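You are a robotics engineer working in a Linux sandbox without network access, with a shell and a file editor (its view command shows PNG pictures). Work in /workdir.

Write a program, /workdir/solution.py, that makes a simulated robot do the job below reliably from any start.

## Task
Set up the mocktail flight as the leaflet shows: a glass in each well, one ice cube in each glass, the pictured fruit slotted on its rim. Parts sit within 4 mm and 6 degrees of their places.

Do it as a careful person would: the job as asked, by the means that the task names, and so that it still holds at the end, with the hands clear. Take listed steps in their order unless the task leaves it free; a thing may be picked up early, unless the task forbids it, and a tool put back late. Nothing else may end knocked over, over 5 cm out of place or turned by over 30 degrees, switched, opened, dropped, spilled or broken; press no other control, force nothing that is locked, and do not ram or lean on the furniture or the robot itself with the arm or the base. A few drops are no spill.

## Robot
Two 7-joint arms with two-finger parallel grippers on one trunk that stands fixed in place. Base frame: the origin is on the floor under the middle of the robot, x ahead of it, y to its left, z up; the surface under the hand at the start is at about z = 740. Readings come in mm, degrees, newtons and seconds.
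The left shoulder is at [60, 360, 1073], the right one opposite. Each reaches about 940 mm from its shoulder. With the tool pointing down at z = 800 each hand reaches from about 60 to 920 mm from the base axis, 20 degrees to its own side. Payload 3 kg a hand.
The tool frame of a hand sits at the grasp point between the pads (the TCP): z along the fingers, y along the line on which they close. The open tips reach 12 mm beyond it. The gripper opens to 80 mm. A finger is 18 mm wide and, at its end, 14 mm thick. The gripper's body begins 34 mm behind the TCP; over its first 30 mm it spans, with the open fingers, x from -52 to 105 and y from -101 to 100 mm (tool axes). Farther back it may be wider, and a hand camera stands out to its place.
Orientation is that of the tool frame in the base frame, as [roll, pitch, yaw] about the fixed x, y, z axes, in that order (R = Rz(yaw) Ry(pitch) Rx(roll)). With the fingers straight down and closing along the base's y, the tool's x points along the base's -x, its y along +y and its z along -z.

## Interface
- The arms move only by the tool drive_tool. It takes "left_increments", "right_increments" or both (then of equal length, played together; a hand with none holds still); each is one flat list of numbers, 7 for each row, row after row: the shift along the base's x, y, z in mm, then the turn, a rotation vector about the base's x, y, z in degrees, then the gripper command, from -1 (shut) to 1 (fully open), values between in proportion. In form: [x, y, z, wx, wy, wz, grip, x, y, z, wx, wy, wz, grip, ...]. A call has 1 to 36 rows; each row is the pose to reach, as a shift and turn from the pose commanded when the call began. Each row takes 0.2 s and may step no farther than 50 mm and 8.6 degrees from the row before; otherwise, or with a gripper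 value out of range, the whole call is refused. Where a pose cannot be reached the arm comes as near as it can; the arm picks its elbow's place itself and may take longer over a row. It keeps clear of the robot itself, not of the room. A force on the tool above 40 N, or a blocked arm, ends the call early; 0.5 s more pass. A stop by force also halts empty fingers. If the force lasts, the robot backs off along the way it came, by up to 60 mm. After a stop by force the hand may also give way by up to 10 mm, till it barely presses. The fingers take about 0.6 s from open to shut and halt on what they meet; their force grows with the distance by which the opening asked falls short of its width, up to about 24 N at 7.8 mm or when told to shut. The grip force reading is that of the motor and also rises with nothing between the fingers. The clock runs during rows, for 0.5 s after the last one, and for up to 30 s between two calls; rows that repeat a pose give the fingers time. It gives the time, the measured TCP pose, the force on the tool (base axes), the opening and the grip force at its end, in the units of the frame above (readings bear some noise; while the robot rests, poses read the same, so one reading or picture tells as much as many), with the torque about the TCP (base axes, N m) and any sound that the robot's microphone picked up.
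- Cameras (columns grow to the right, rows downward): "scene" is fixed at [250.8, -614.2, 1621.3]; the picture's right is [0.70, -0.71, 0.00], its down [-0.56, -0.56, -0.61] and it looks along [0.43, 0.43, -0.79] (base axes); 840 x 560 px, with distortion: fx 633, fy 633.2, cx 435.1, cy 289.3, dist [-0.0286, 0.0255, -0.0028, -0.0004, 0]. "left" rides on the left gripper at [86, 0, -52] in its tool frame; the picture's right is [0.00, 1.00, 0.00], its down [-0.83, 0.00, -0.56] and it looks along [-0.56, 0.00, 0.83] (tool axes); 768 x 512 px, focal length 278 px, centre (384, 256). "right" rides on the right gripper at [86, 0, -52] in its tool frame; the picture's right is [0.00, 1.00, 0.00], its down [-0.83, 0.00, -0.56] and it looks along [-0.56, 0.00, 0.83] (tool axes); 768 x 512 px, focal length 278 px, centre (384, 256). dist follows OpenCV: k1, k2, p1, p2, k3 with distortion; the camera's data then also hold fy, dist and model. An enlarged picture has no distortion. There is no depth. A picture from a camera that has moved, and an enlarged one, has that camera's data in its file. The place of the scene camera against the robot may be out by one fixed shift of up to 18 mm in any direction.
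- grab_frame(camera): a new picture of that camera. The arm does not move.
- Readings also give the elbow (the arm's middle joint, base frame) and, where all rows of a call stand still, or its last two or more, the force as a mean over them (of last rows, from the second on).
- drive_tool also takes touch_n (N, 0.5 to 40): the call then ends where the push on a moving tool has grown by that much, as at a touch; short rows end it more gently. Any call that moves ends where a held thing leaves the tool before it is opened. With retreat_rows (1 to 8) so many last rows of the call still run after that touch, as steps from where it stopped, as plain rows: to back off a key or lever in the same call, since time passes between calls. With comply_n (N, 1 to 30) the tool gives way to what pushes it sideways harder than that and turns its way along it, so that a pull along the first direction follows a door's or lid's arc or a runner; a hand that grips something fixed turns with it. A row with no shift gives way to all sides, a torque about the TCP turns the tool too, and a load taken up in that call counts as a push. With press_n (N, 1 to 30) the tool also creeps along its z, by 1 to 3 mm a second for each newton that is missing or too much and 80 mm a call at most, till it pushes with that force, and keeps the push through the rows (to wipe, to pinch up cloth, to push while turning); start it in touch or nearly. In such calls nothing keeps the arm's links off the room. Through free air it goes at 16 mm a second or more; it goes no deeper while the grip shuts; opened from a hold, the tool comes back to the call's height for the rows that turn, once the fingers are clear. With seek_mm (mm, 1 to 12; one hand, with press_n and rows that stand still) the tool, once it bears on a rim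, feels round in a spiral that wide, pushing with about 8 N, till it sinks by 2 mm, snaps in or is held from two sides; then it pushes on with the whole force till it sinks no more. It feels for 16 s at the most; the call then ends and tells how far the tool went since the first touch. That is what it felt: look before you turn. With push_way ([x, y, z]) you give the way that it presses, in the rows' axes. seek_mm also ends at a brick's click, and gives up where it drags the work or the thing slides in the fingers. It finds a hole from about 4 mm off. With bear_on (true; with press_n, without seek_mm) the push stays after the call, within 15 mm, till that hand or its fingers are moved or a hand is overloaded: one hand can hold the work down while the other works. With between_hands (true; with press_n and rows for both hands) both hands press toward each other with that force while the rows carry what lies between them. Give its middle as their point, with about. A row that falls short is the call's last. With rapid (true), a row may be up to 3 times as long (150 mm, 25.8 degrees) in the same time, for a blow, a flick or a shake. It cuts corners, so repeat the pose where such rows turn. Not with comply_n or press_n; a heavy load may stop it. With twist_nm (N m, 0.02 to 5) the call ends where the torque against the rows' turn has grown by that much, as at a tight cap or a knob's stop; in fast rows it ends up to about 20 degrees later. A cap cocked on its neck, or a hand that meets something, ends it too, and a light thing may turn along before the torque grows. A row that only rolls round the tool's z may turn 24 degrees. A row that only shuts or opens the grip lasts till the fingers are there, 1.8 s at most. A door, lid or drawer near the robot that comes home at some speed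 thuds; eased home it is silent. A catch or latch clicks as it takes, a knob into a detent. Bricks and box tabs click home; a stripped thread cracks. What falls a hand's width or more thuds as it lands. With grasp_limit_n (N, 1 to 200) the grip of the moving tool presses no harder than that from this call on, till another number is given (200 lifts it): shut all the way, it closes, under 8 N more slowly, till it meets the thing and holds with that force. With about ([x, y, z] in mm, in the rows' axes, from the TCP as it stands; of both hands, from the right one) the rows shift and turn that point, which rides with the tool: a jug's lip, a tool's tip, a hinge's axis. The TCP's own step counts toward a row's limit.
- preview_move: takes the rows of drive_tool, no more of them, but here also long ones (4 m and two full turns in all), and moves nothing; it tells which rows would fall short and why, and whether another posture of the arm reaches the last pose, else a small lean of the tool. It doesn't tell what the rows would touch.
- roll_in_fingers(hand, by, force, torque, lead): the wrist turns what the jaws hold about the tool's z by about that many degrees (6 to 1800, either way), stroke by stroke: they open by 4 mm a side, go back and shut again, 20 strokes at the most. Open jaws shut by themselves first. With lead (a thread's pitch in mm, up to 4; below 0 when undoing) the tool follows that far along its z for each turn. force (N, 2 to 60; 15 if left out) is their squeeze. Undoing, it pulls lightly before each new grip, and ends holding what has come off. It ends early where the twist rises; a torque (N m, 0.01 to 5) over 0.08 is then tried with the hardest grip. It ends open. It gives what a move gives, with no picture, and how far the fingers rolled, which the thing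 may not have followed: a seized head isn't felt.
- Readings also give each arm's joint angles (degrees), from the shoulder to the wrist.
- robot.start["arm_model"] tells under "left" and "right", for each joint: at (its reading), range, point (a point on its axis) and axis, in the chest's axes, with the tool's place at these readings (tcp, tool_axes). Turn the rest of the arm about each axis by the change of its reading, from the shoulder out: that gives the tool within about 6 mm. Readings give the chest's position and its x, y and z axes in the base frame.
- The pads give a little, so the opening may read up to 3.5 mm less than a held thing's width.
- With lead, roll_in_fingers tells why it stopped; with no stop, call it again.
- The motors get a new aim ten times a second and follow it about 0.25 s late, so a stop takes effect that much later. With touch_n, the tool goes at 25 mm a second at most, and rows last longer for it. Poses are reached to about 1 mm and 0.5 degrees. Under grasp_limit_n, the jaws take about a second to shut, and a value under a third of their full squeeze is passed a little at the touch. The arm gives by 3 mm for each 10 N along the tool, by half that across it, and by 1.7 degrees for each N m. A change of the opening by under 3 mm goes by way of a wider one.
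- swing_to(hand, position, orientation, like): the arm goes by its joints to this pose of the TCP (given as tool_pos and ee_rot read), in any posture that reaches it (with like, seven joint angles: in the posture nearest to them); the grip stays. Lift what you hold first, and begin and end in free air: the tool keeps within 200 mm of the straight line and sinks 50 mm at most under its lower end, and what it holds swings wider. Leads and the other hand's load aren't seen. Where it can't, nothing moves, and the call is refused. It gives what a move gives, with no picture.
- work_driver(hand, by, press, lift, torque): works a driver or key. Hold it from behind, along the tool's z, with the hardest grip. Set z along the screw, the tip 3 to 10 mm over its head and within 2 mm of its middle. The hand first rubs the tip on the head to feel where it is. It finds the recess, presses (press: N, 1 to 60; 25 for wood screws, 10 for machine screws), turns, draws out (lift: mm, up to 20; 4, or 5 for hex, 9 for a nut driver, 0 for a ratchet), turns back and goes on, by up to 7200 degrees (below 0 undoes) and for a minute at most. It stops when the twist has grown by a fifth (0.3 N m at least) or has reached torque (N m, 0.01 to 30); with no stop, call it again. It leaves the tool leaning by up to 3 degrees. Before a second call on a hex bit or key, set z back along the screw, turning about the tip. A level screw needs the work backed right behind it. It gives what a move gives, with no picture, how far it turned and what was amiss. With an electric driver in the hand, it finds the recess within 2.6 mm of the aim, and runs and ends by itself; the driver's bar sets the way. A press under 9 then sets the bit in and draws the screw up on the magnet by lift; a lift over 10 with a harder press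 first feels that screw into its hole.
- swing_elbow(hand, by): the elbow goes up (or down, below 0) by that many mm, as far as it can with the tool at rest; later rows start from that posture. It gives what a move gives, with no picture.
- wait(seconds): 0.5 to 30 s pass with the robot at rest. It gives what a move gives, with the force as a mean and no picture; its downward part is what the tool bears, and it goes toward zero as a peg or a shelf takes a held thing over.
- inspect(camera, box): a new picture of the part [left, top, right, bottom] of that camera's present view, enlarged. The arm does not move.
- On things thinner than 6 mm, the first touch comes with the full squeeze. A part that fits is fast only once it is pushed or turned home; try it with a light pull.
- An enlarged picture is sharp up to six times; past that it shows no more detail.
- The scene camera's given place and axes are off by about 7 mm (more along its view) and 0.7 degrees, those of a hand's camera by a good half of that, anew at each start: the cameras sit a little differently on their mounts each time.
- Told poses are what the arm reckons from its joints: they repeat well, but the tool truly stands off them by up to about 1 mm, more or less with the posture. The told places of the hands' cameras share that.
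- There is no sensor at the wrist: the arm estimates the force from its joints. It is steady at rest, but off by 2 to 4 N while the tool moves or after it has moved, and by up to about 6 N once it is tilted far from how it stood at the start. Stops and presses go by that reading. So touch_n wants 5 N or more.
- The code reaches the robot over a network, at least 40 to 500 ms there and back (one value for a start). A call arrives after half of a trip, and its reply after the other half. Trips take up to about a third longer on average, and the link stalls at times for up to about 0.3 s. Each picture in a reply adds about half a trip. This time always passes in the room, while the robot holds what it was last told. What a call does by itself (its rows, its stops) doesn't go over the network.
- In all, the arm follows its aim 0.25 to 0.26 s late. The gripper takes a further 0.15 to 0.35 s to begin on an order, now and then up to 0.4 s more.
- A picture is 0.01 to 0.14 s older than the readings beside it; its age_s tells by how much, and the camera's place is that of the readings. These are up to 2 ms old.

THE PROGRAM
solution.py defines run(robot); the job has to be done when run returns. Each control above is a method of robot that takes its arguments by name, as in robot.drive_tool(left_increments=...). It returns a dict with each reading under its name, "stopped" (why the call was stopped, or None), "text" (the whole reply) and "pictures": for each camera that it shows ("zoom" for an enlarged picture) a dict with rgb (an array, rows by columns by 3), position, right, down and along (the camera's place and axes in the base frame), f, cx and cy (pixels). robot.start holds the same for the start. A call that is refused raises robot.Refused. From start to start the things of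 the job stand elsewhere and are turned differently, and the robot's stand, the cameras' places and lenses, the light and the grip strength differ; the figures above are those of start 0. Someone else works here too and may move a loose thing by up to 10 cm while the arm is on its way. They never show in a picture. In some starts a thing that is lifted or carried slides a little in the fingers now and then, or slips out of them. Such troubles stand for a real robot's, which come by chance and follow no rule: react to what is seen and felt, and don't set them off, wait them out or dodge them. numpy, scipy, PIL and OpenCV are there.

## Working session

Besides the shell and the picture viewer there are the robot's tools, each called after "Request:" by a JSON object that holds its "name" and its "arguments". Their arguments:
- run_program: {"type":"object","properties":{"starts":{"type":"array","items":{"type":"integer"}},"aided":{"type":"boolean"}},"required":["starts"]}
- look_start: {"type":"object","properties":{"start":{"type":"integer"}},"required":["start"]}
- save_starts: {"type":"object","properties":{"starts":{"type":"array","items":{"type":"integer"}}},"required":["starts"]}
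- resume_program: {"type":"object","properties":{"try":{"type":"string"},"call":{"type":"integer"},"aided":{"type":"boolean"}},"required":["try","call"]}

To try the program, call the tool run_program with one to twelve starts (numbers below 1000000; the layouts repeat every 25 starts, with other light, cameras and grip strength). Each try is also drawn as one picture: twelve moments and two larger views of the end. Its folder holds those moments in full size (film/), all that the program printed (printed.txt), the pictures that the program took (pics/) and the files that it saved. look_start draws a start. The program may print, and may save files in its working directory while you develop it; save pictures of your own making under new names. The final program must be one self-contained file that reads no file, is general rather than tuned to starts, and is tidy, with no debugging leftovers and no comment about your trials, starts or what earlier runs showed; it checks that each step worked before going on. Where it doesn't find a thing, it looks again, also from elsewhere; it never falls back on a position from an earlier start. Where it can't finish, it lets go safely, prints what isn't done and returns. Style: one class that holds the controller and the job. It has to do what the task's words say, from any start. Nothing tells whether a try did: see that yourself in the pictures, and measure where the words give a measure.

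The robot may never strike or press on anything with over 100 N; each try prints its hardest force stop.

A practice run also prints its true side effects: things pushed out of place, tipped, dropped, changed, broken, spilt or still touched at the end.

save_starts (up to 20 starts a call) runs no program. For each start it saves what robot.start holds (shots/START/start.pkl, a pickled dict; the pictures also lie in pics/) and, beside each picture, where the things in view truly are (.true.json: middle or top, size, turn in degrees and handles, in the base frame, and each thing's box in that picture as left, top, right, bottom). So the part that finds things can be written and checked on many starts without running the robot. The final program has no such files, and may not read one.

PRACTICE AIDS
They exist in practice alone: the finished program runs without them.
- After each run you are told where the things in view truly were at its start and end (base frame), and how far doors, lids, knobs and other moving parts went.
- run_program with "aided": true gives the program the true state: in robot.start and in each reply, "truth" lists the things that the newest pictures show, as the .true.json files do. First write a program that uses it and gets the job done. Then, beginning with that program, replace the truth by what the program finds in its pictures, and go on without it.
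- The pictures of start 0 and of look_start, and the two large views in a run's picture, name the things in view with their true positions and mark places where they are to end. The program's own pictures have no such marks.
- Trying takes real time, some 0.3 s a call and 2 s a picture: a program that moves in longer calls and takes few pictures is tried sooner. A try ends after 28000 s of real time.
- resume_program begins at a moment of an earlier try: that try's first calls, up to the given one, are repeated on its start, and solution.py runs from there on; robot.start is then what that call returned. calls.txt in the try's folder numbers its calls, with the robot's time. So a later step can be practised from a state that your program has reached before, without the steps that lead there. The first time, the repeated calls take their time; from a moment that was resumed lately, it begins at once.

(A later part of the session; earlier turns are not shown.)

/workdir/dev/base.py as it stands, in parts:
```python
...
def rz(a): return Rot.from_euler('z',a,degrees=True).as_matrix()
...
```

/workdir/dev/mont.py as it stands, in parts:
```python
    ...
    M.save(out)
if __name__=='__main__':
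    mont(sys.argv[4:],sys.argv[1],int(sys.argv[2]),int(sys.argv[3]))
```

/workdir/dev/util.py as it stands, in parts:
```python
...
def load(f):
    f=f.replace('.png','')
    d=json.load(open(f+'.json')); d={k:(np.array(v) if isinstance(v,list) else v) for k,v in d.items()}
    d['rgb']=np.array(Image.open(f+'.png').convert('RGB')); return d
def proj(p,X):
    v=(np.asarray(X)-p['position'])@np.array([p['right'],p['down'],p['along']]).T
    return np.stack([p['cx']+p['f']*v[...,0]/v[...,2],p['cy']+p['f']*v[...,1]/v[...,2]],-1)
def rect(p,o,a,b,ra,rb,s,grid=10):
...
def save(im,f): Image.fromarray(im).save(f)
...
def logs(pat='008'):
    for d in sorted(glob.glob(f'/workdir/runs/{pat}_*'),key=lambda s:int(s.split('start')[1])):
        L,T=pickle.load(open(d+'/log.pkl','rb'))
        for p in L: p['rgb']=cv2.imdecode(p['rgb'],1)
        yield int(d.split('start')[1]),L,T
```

View /workdir/tmp/a.png

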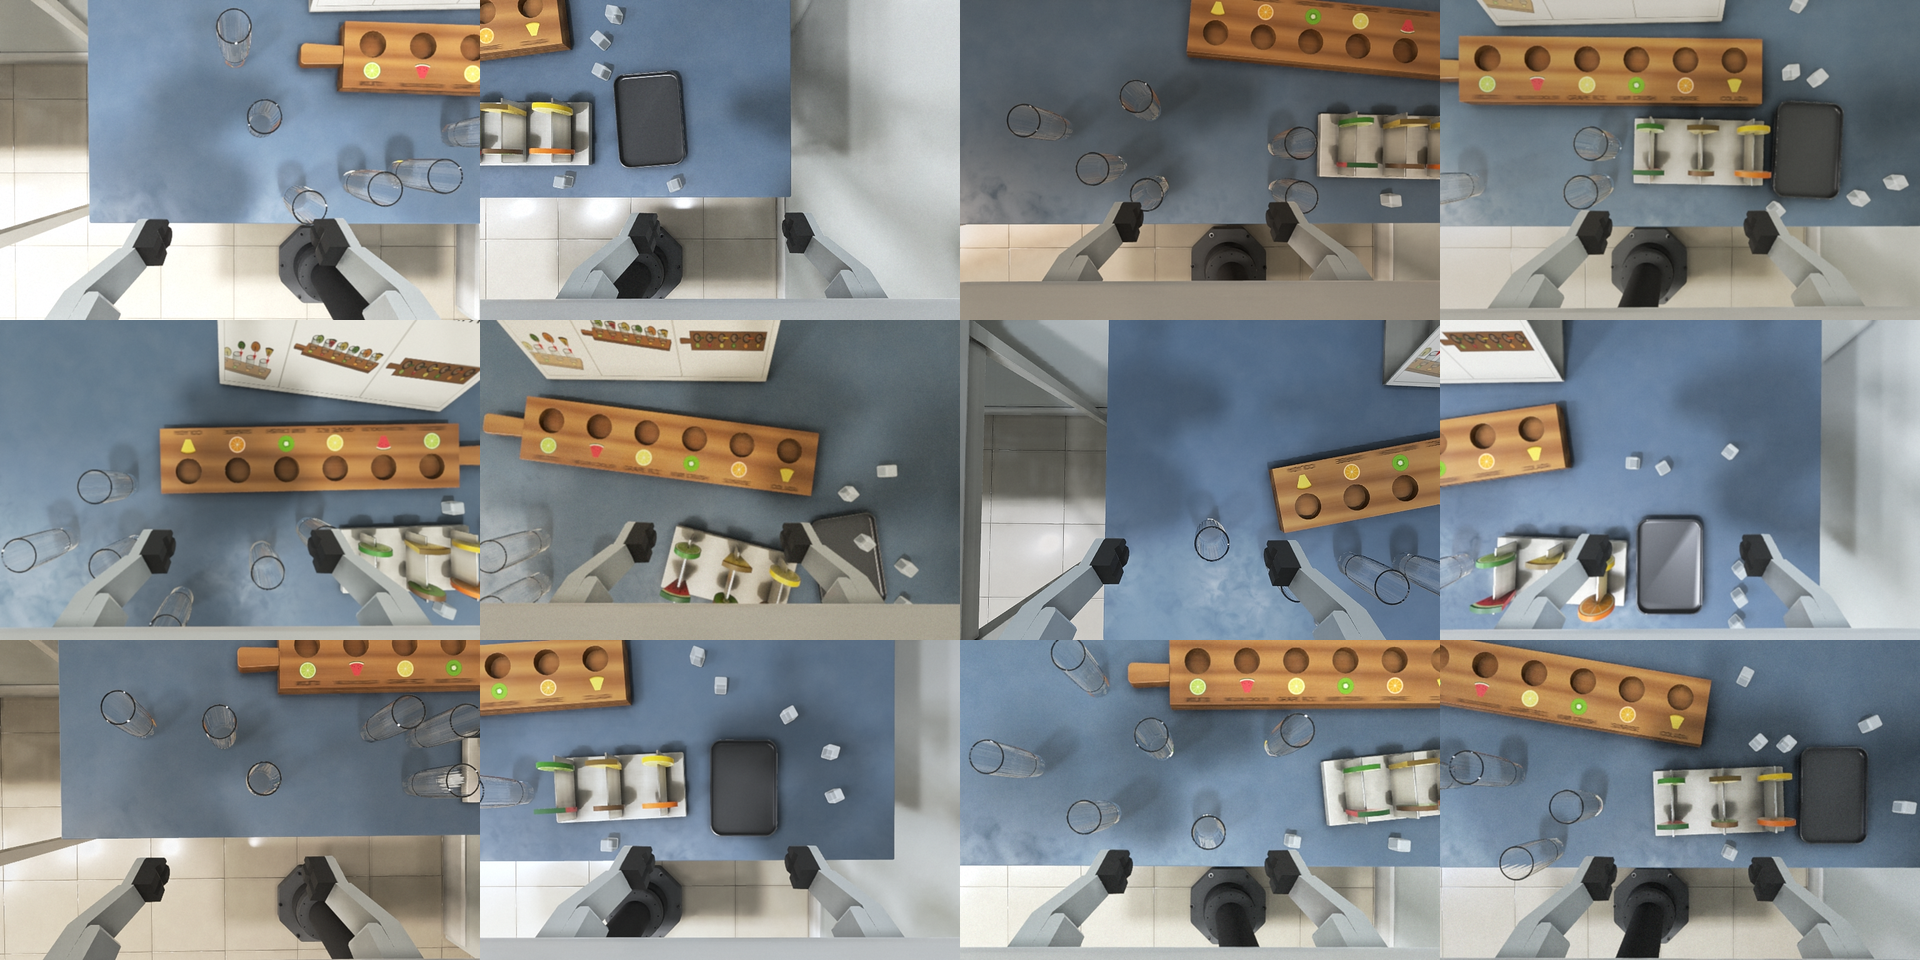

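View /workdir/tmp/b.png

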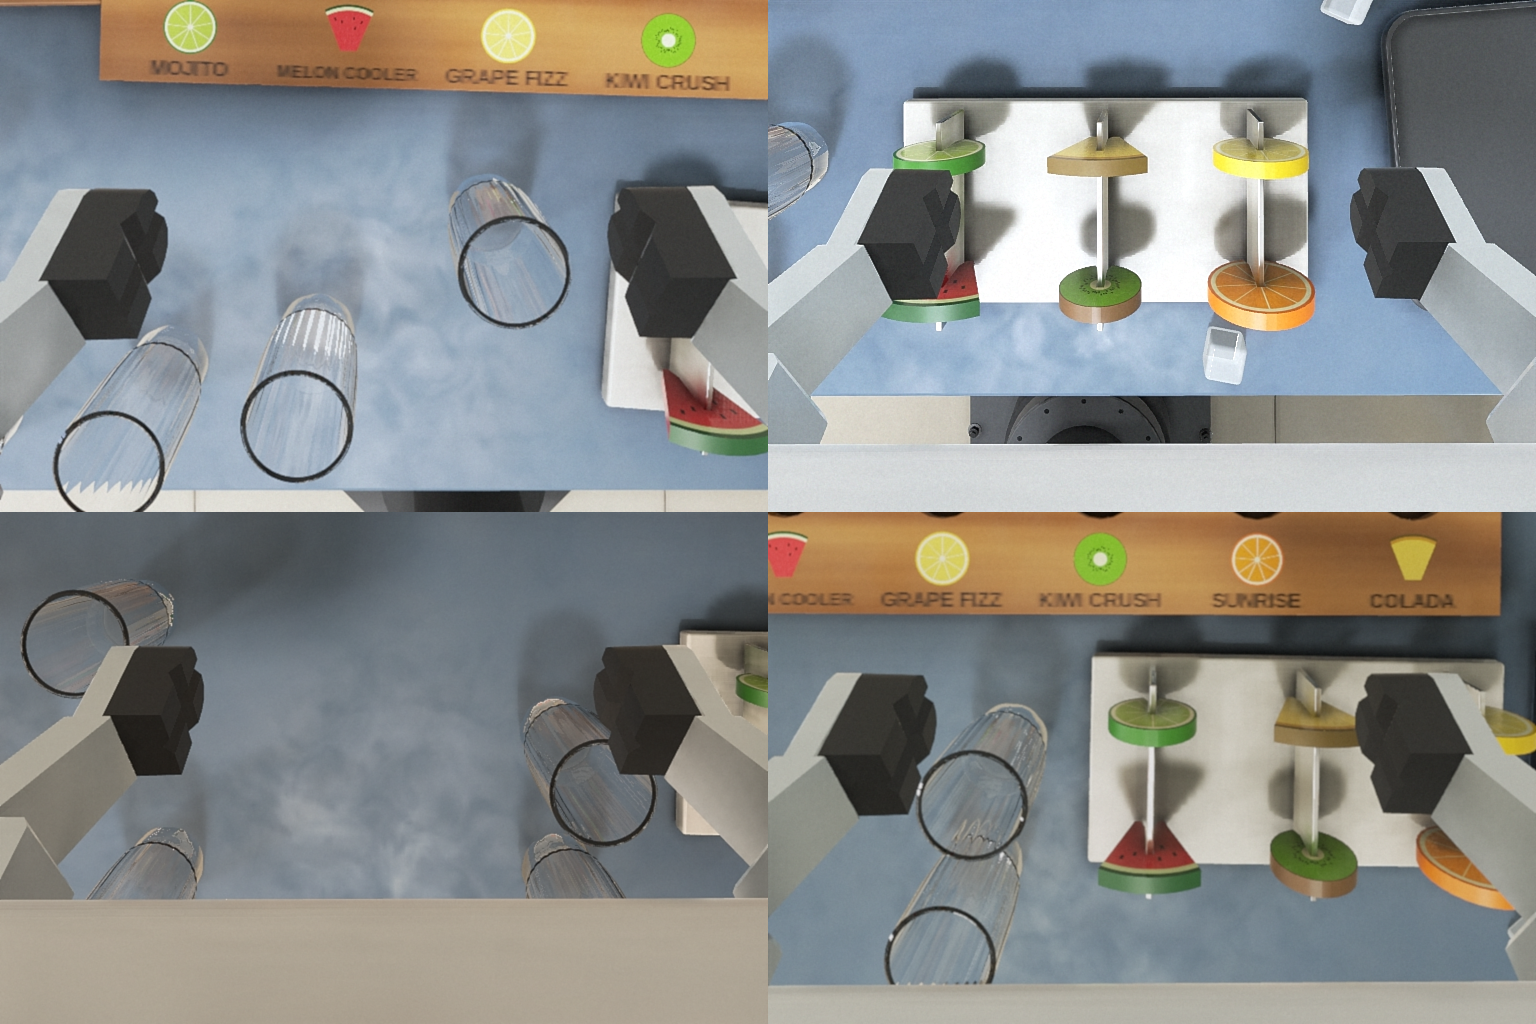

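```bash
cd /workdir; cat > dev/ba.py <<'E'
import sys; sys.path.insert(0,'dev')
from util import *; from base import *
from scipy.ndimage import gaussian_filter1d
def cam(p,fix):
    told=np.array([p['right'],p['down'],p['along']])
    return p['position']+fix[:3]@told, Rot.from_rotvec(fix[3:],degrees=True).as_matrix()@told
def pr(p,fix,X):
    c,A=cam(p,fix); v=(X-c)@A.T
    return v[...,:2]/v[...,2:]*p['f']+[p['cx']-.5,p['cy']-.5]
def samp(im,uv):
    uv=uv.astype(np.float32); return cv2.remap(im,uv[...,0],uv[...,1],cv2.INTER_LINEAR,borderMode=cv2.BORDER_REPLICATE)
def edges(p,fix,X,Tn,tint,reach):
    uv=pr(p,fix,X); t=pr(p,fix,X+Tn*.3)-uv; t/=np.linalg.norm(t,axis=1)[:,None]; n=np.stack([-t[:,1],t[:,0]],1)
    st=np.arange(-reach-2,reach+2.1,.5); im=p['rgb'].astype(np.float32)
    prof=sum(samp(im,uv[:,None]+n[:,None]*st[:,None]+k*t[:,None]) for k in(-1.5,0,1.5))/3
    g=-(gaussian_filter1d(prof,2,axis=1,order=1)*tint[:,None]).sum(-1)
    i=np.argmax(g[:,4:-4],1)+4; r=np.arange(len(i)); a,b,c=g[r,i-1],g[r,i],g[r,i+1]
    off=st[i]+.5*np.clip((a-c)/(2*(a-2*b+c)-1e-9),-1,1)
    return uv+n*off[:,None],n,b
def circ(c,r,n):
    a=np.arange(n)*2*np.pi/n; return np.array(c)+r*np.stack([np.cos(a),np.sin(a),0*a],1),np.stack([-np.sin(a),np.cos(a),0*a],1)
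def line(a,b,n):
    a,b=np.array(a,float),np.array(b,float); s=(np.arange(n)+1)/(n+1); return a+(b-a)*s[:,None],np.tile((b-a)/np.linalg.norm(b-a),(n,1))
names='L0 L1 W0 W1 z pitch wy wr iy iz ix r0 r2 r3 r4 y1a y1b y2a y2b tip rear'.split()
G0=np.array([270,270,58,58,760,88,20,23.5,-26,760.5,0,13.7,15,15,13.7,49,49,48,48,12,-6.])
def board(g):
    L0,L1,W0,W1,z,pi,wy,wr,iy,iz,ix=g[:11]; C=[]
    K=[[-L0,-W0,z],[L1,-W0,z],[L1,W1,z],[-L0,W1,z]]
    for i in range(4): C.append((*line(K[i],K[(i+1)%4],(50,14)[i%2]),[.7,0,-.7],0))
    for i in range(6): x,t=circ([pi*(i-2.5),wy,z],wr,24); C.append((x,-t,[.8,.5,.2],1))
    for i,r,t in zip((0,2,3,4),g[11:15],([0,.8,.6],[0,1,0],[-.6,.8,0],[0,.7,.7])): C.append((*circ([pi*(i-2.5)+ix,iy,iz],r,20),t,2))
    return pack(C)
def pack(C): return np.vstack([c[0] for c in C]),np.vstack([c[1] for c in C]),np.vstack([np.tile(c[2],(len(c[0]),1)) for c in C]),np.hstack([[c[3]]*len(c[0]) for c in C])
def fingers(g):
    y1a,y1b,y2a,y2b,tip,rear=g[15:]; C=[]
    for s in(1,-1):
        for a,b in (([8.8,y1a,8],[8.8,y1b,-6]),([8.8,y2a,-6],[-8.8,y2b,-6]),([-8.8,48,rear],[-8.8,42,rear]),([6.5,42,tip],[6.5,49,tip])):
            x,t=line(np.array(a)*[1,s,1],np.array(b)*[1,s,1],8); C.append((x,t*s,[.6,.6,.6],3))
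    return pack(C)
def world(p,g,bp):
    if p['tag']=='F':
        X,T,ti,k=fingers(g); o,R=p['pose']; return X@R.T+o,T@R.T,ti,k
    X,T,ti,k=board(g); R=rz(bp[2]); return X@R.T+[bp[0],bp[1],0],T@R.T,ti,k
def meas(p,g,bp,fix,reach):
    X,T,ti,k=world(p,g,bp); q,n,s=edges(p,fix,X,T,ti,reach); uv=pr(p,fix,X)
    ok=(s>1.0)&(uv>6).all(1)&(uv<[762,506]).all(1)
    if p['tag']!='F':
        ok&=uv[:,1]<315
        out=np.cross(T,[0,0,1]); ok&=(k==2)|(((X-p['position'])*out).sum(1)>-5)
    return q,n,ok
def res(p,g,bp,fix,m):
    X=world(p,g,bp)[0]; return ((pr(p,fix,X)-m[0])*m[1]).sum(1)[m[2]]
if __name__=='__main__':
  D=[]; g=G0.copy()
  for s,L,T in logs():
    b=T[0]; bp=np.array([*(np.array(b['centre'])+rz(b['yaw'])[:,0]*37.5)[:2],b['yaw']])
    L=[p for p in L if p['tag'] in('D','F','R1','R2','B','C')]
    x=np.r_[bp,np.zeros(12)]
    for p in L:
        if p['tag']=='F':
            X,T_,ti,k=world(p,g,bp); gray=p['rgb'].astype(np.float32).mean(2); gray=np.log(cv2.GaussianBlur(gray,(0,0),1.5)+10)
            uv=pr(p,np.zeros(6),X); t=pr(p,np.zeros(6),X+T_*.3)-uv; t/=np.linalg.norm(t,axis=1)[:,None]; n=np.stack([-t[:,1],t[:,0]],1)
            S=np.mgrid[-12:13,-12:13,-16:17:1.5].reshape(3,-1).T; told=np.array([p['right'],p['down'],p['along']])
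            U=pr(p,np.zeros(6),X[None]-(S@told)[:,None]); sc=(samp(gray,U-3*n)-samp(gray,U+3*n)).mean(1)
            o=3 if p['hand']=='left' else 9; x[o:o+3]=S[sc.argmax()]
            print(s,p['hand'],np.round(p['pose'][1].T@(p['position']-p['pose'][0]),1),S[sc.argmax()],round(sc.max(),2))
    D.append([s,L,x,bp])
  fx=lambda p,x: x[3:9] if p['hand']=='left' else x[9:15]
  for it,reach in enumerate((10,7,5,3,3,2,2,2)):
    H=np.eye(len(g))*.5; bb=-H@(g-G0); keep=[]; allr=[]
    for d in D:
        s,L,x,bp=d; M=[meas(p,g,x[:3],fx(p,x),reach) for p in L]
        f=lambda v: np.hstack([res(p,v[15:],v[:3],fx(p,v),m) for p,m in zip(L,M)])
        v=np.r_[x,g]; r=f(v); nv=len(v) if it>=2 else 15
        J=np.zeros((len(r),len(v))); J[:,:nv]=np.stack([(f(v+.01*e)-r)/.01 for e in np.eye(len(v))[:nv]],1)
        w=1/(1+(r/(reach/4))**2); A=J.T@(J*w[:,None]); B_=-J.T@(w*r); Ai=np.linalg.inv(A[:15,:15])
        H+=A[15:,15:]-A[15:,:15]@Ai@A[:15,15:]; bb+=B_[15:]-A[15:,:15]@Ai@B_[:15]; keep.append((Ai,A,B_)); allr.append(np.median(abs(r)))
    dg=np.linalg.solve(H,bb); g=g+dg
    for d,(Ai,A,B_) in zip(D,keep): d[2]=d[2]+Ai@(B_[:15]-A[:15,15:]@dg)
    print(it,np.round(allr,2))
  print(dict(zip(names,np.round(g,2).tolist())))
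  for s,L,x,bp in D: print(s,np.round(x[:3]-bp,2),np.round(x[3:],1))
  pickle.dump((g,{d[0]:d[2] for d in D}),open('tmp/ba.pkl','wb'))
E
time python3 dev/ba.py
```

```text
2 right [ 87.4   0.1 -50.8] [ 4.  1. -1.] 0.56
2 left [ 86.3  -1.2 -52.6] [ 4. -4. -1.] 0.44
3 right [ 83.8   0.7 -51.2] [ -1.   -3.  -11.5] 0.66
3 left [ 87.1   0.5 -52.1] [-4.   2.   3.5] 0.57
4 right [ 85.8  -0.9 -52.8] [-1. -1. -4.] 0.62
4 left [ 85.7   0.3 -52.5] [ -4.   4. -10.] 0.6
5 right [ 85.3  -0.6 -52.4] [ 4.  -1.  -5.5] 0.6
5 left [ 86.    1.3 -52. ] [-1.  0.  8.] 0.49
6 right [ 86.6   1.2 -51.4] [0.  2.  3.5] 0.7
6 left [ 86.7  -0.9 -51.9] [ 0.  3. -1.] 0.67
7 right [ 87.6   0.2 -51.3] [ 1.   6.  -8.5] 0.72
7 left [ 86.1  -1.5 -52.4] [ 4. -2. -4.] 0.61
8 right [ 86.3  -1.  -52. ] [-2.  1.  2.] 0.54
8 left [ 85.6  -0.3 -53.2] [ 3. -3.  2.] 0.49
9 right [ 86.    1.6 -52.4] [ 1. -1. -4.] 0.58
9 left [ 87.4  -0.1 -51.7] [-5.   3.   6.5] 0.58
10 right [ 85.3   0.5 -52.4] [-3. -2.  2.] 0.52
10 left [ 87.   -0.4 -51.3] [ 2. -1. -1.] 0.72
12 right [ 86.5  -1.2 -51.9] [ 1.   5.  -2.5] 0.55
12 left [ 85.2  -0.1 -53. ] [0.  1.  3.5] 0.61
13 right [ 86.2   0.9 -51.7] [-2.  3.  5.] 0.6
13 left [ 86.8  -0.8 -51.7] [ 3.  2. -4.] 0.6
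26 right [ 86.3   1.1 -51.6] [-5.  -3.  -5.5] 0.58
26 left [ 87.5  -0.6 -51.4] [1.  5.  6.5] 0.57
0 [3.22 1.3  1.07 1.47 0.84 1.45 2.28 1.36 1.22 1.64 2.41 2.05]
1 [0.84 0.55 0.52 0.64 0.51 0.69 0.64 0.61 0.78 0.52 0.58 0.66]
2 [0.58 0.56 0.47 0.56 0.5  0.6  0.56 0.59 0.67 0.52 0.56 0.64]
3 [0.26 0.26 0.21 0.38 0.25 0.33 0.33 0.38 0.33 0.33 0.31 0.31]
4 [0.21 0.22 0.2  0.34 0.23 0.27 0.28 0.33 0.3  0.31 0.27 0.27]
5 [0.19 0.2  0.2  0.34 0.22 0.25 0.28 0.3  0.27 0.31 0.26 0.25]
6 [0.17 0.19 0.19 0.32 0.21 0.24 0.26 0.27 0.23 0.3  0.24 0.23]
7 [0.17 0.2  0.19 0.32 0.21 0.23 0.25 0.25 0.23 0.29 0.24 0.22]
{'L0': 270.14, 'L1': 270.09, 'W0': 57.72, 'W1': 58.82, 'z': 760.31, 'pitch': 87.99, 'wy': 19.43, 'wr': 23.1, 'iy': -26.52, 'iz': 760.97, 'ix': 0.03, 'r0': 14.39, 'r2': 14.92, 'r3': 14.43, 'r4': 14.64, 'y1a': 49.31, 'y1b': 49.33, 'y2a': 47.75, 'y2b': 47.73, 'tip': 11.49, 'rear': -5.4}
2 [-0.    0.59 -0.02] [ 0.9 -1.8  3.9 -0.   0.1 -0.2  0.9  2.5  3.   0.1 -0.4 -0. ]
3 [ 0.01 -0.73  0.17] [ -4.1   1.    3.3   0.3  -0.3  -0.2  -1.4  -3.1 -11.7  -0.4  -0.1  -0.2]
4 [-0.05 -0.21 -0.39] [-4.   4.  -9.4 -0.1 -0.2  0.1 -0.6 -1.6 -4.9 -0.1 -0.  -0.3]
5 [-1.43 -0.86 -0.02] [-1.6 -0.4  8.9  0.3 -0.2  0.1  0.5  0.3 -1.6  0.1 -0.5  0. ]
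6 [ 0.21 -0.5   0.1 ] [-0.8  2.2 -0.6  0.2 -0.3 -0.  -0.3  1.7  3.5 -0.1 -0.3 -0.1]
7 [-0.21 -0.5   0.14] [ 1.2 -0.3  0.  -0.2  0.   0.5  0.5  5.6 -8.2  0.1 -0.1  0.2]
8 [0.16 0.75 0.19] [ 1.7 -3.5  0.8 -0.2  0.1  0.7  0.1  2.5  4.2 -0.4  0.1 -0.1]
9 [-0.3  -0.32 -0.41] [-4.6  2.5  6.3 -0.3  0.1 -0.4 -0.  -2.2 -4.6  0.1 -0.4  0. ]
10 [-1.5  -0.17 -0.21] [ 2.8 -1.   0.5  0.2 -0.1 -0.4 -4.4 -0.4  4.3 -0.4 -0.1  0. ]
12 [-0.25  1.26 -0.07] [-0.1  0.2  3.1 -0.1  0.1  0.2  1.3  4.1 -2.7 -0.1 -0.  -0.1]
13 [-1.07  0.89 -0.46] [ 1.1  2.4 -0.9  0.3 -0.2  0.1 -2.8  1.7  5.   0.2 -0.5 -0.3]
26 [-0.33 -1.04 -0.25] [ 1.5  4.1  6.6  0.   0.3  0.2 -3.2 -1.7 -1.8  0.  -0.2  0.1]
real	0m17.457s
user	0m26.864s
sys	0m0.383s
```

```bash
cd /workdir; python3 - <<'E'
import sys; sys.path.insert(0,'dev')
from ba import *
g,XS=pickle.load(open('tmp/ba.pkl','rb'))
A={s:(L,T) for s,L,T in logs()}
def get(s,h,tag):
    p=dict([p for p in A[s][0] if p['hand']==h and p['tag']==tag][0]); x=XS[s]; c,M=cam(p,x[3:9] if h=='left' else x[9:15])
    p.update(position=c,right=M[0],down=M[1],along=M[2],cx=p['cx']-.5,cy=p['cy']-.5); return p
p=get(5,'right','F'); im=p['rgb'].copy()
for u in proj(p,world(p,g,None)[0]): cv2.circle(im,tuple(np.round(u).astype(int)),1,(255,0,0))
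i1=im[130:350]
p=get(3,'right','F'); a=rect(p,[685,-90,748],[0,-1,0],[-1,0,0],(-128,128),(-70,70),3); b=rect(p,[685,-90,788],[0,-1,0],[-1,0,0],(-128,128),(-70,70),3)
c=rect(get(3,'right','B'),[685,-90,748],[0,-1,0],[-1,0,0],(-128,128),(-70,70),3); d=rect(get(3,'right','A'),[685,-90,748],[0,-1,0],[-1,0,0],(-128,128),(-70,70),3)
e=rect(get(2,'left','F'),[608,163,815],[0,-1,0],[-1,0,0],(-32,32),(-32,32),6,5); e2=rect(get(2,'left','F'),[679,63,815],[0,-1,0],[-1,0,0],(-32,32),(-32,32),6,5)
save(np.vstack([np.hstack([a,b]),np.hstack([c,d]),np.hstack([np.pad(i1,((0,164),(0,0),(0,0))),e,e2])]),'tmp/a.png')
t=[rect(get(12,'right',k),[650,-490,752],[0,-1,0],[-1,0,0],(-80,80),(-100,100),3) for k in 'ABC']
l=[rect(get(9,h,k),[1000,100,740],[0,-1,0],[-1,0,0],(-240,240),(-200,100),1,20) for h,k in (('left','C'),('right','D'),('right','C'))]
save(np.vstack([np.hstack(t),np.hstack(l)]),'tmp/b.png')
E
```

```text
(no output)
```

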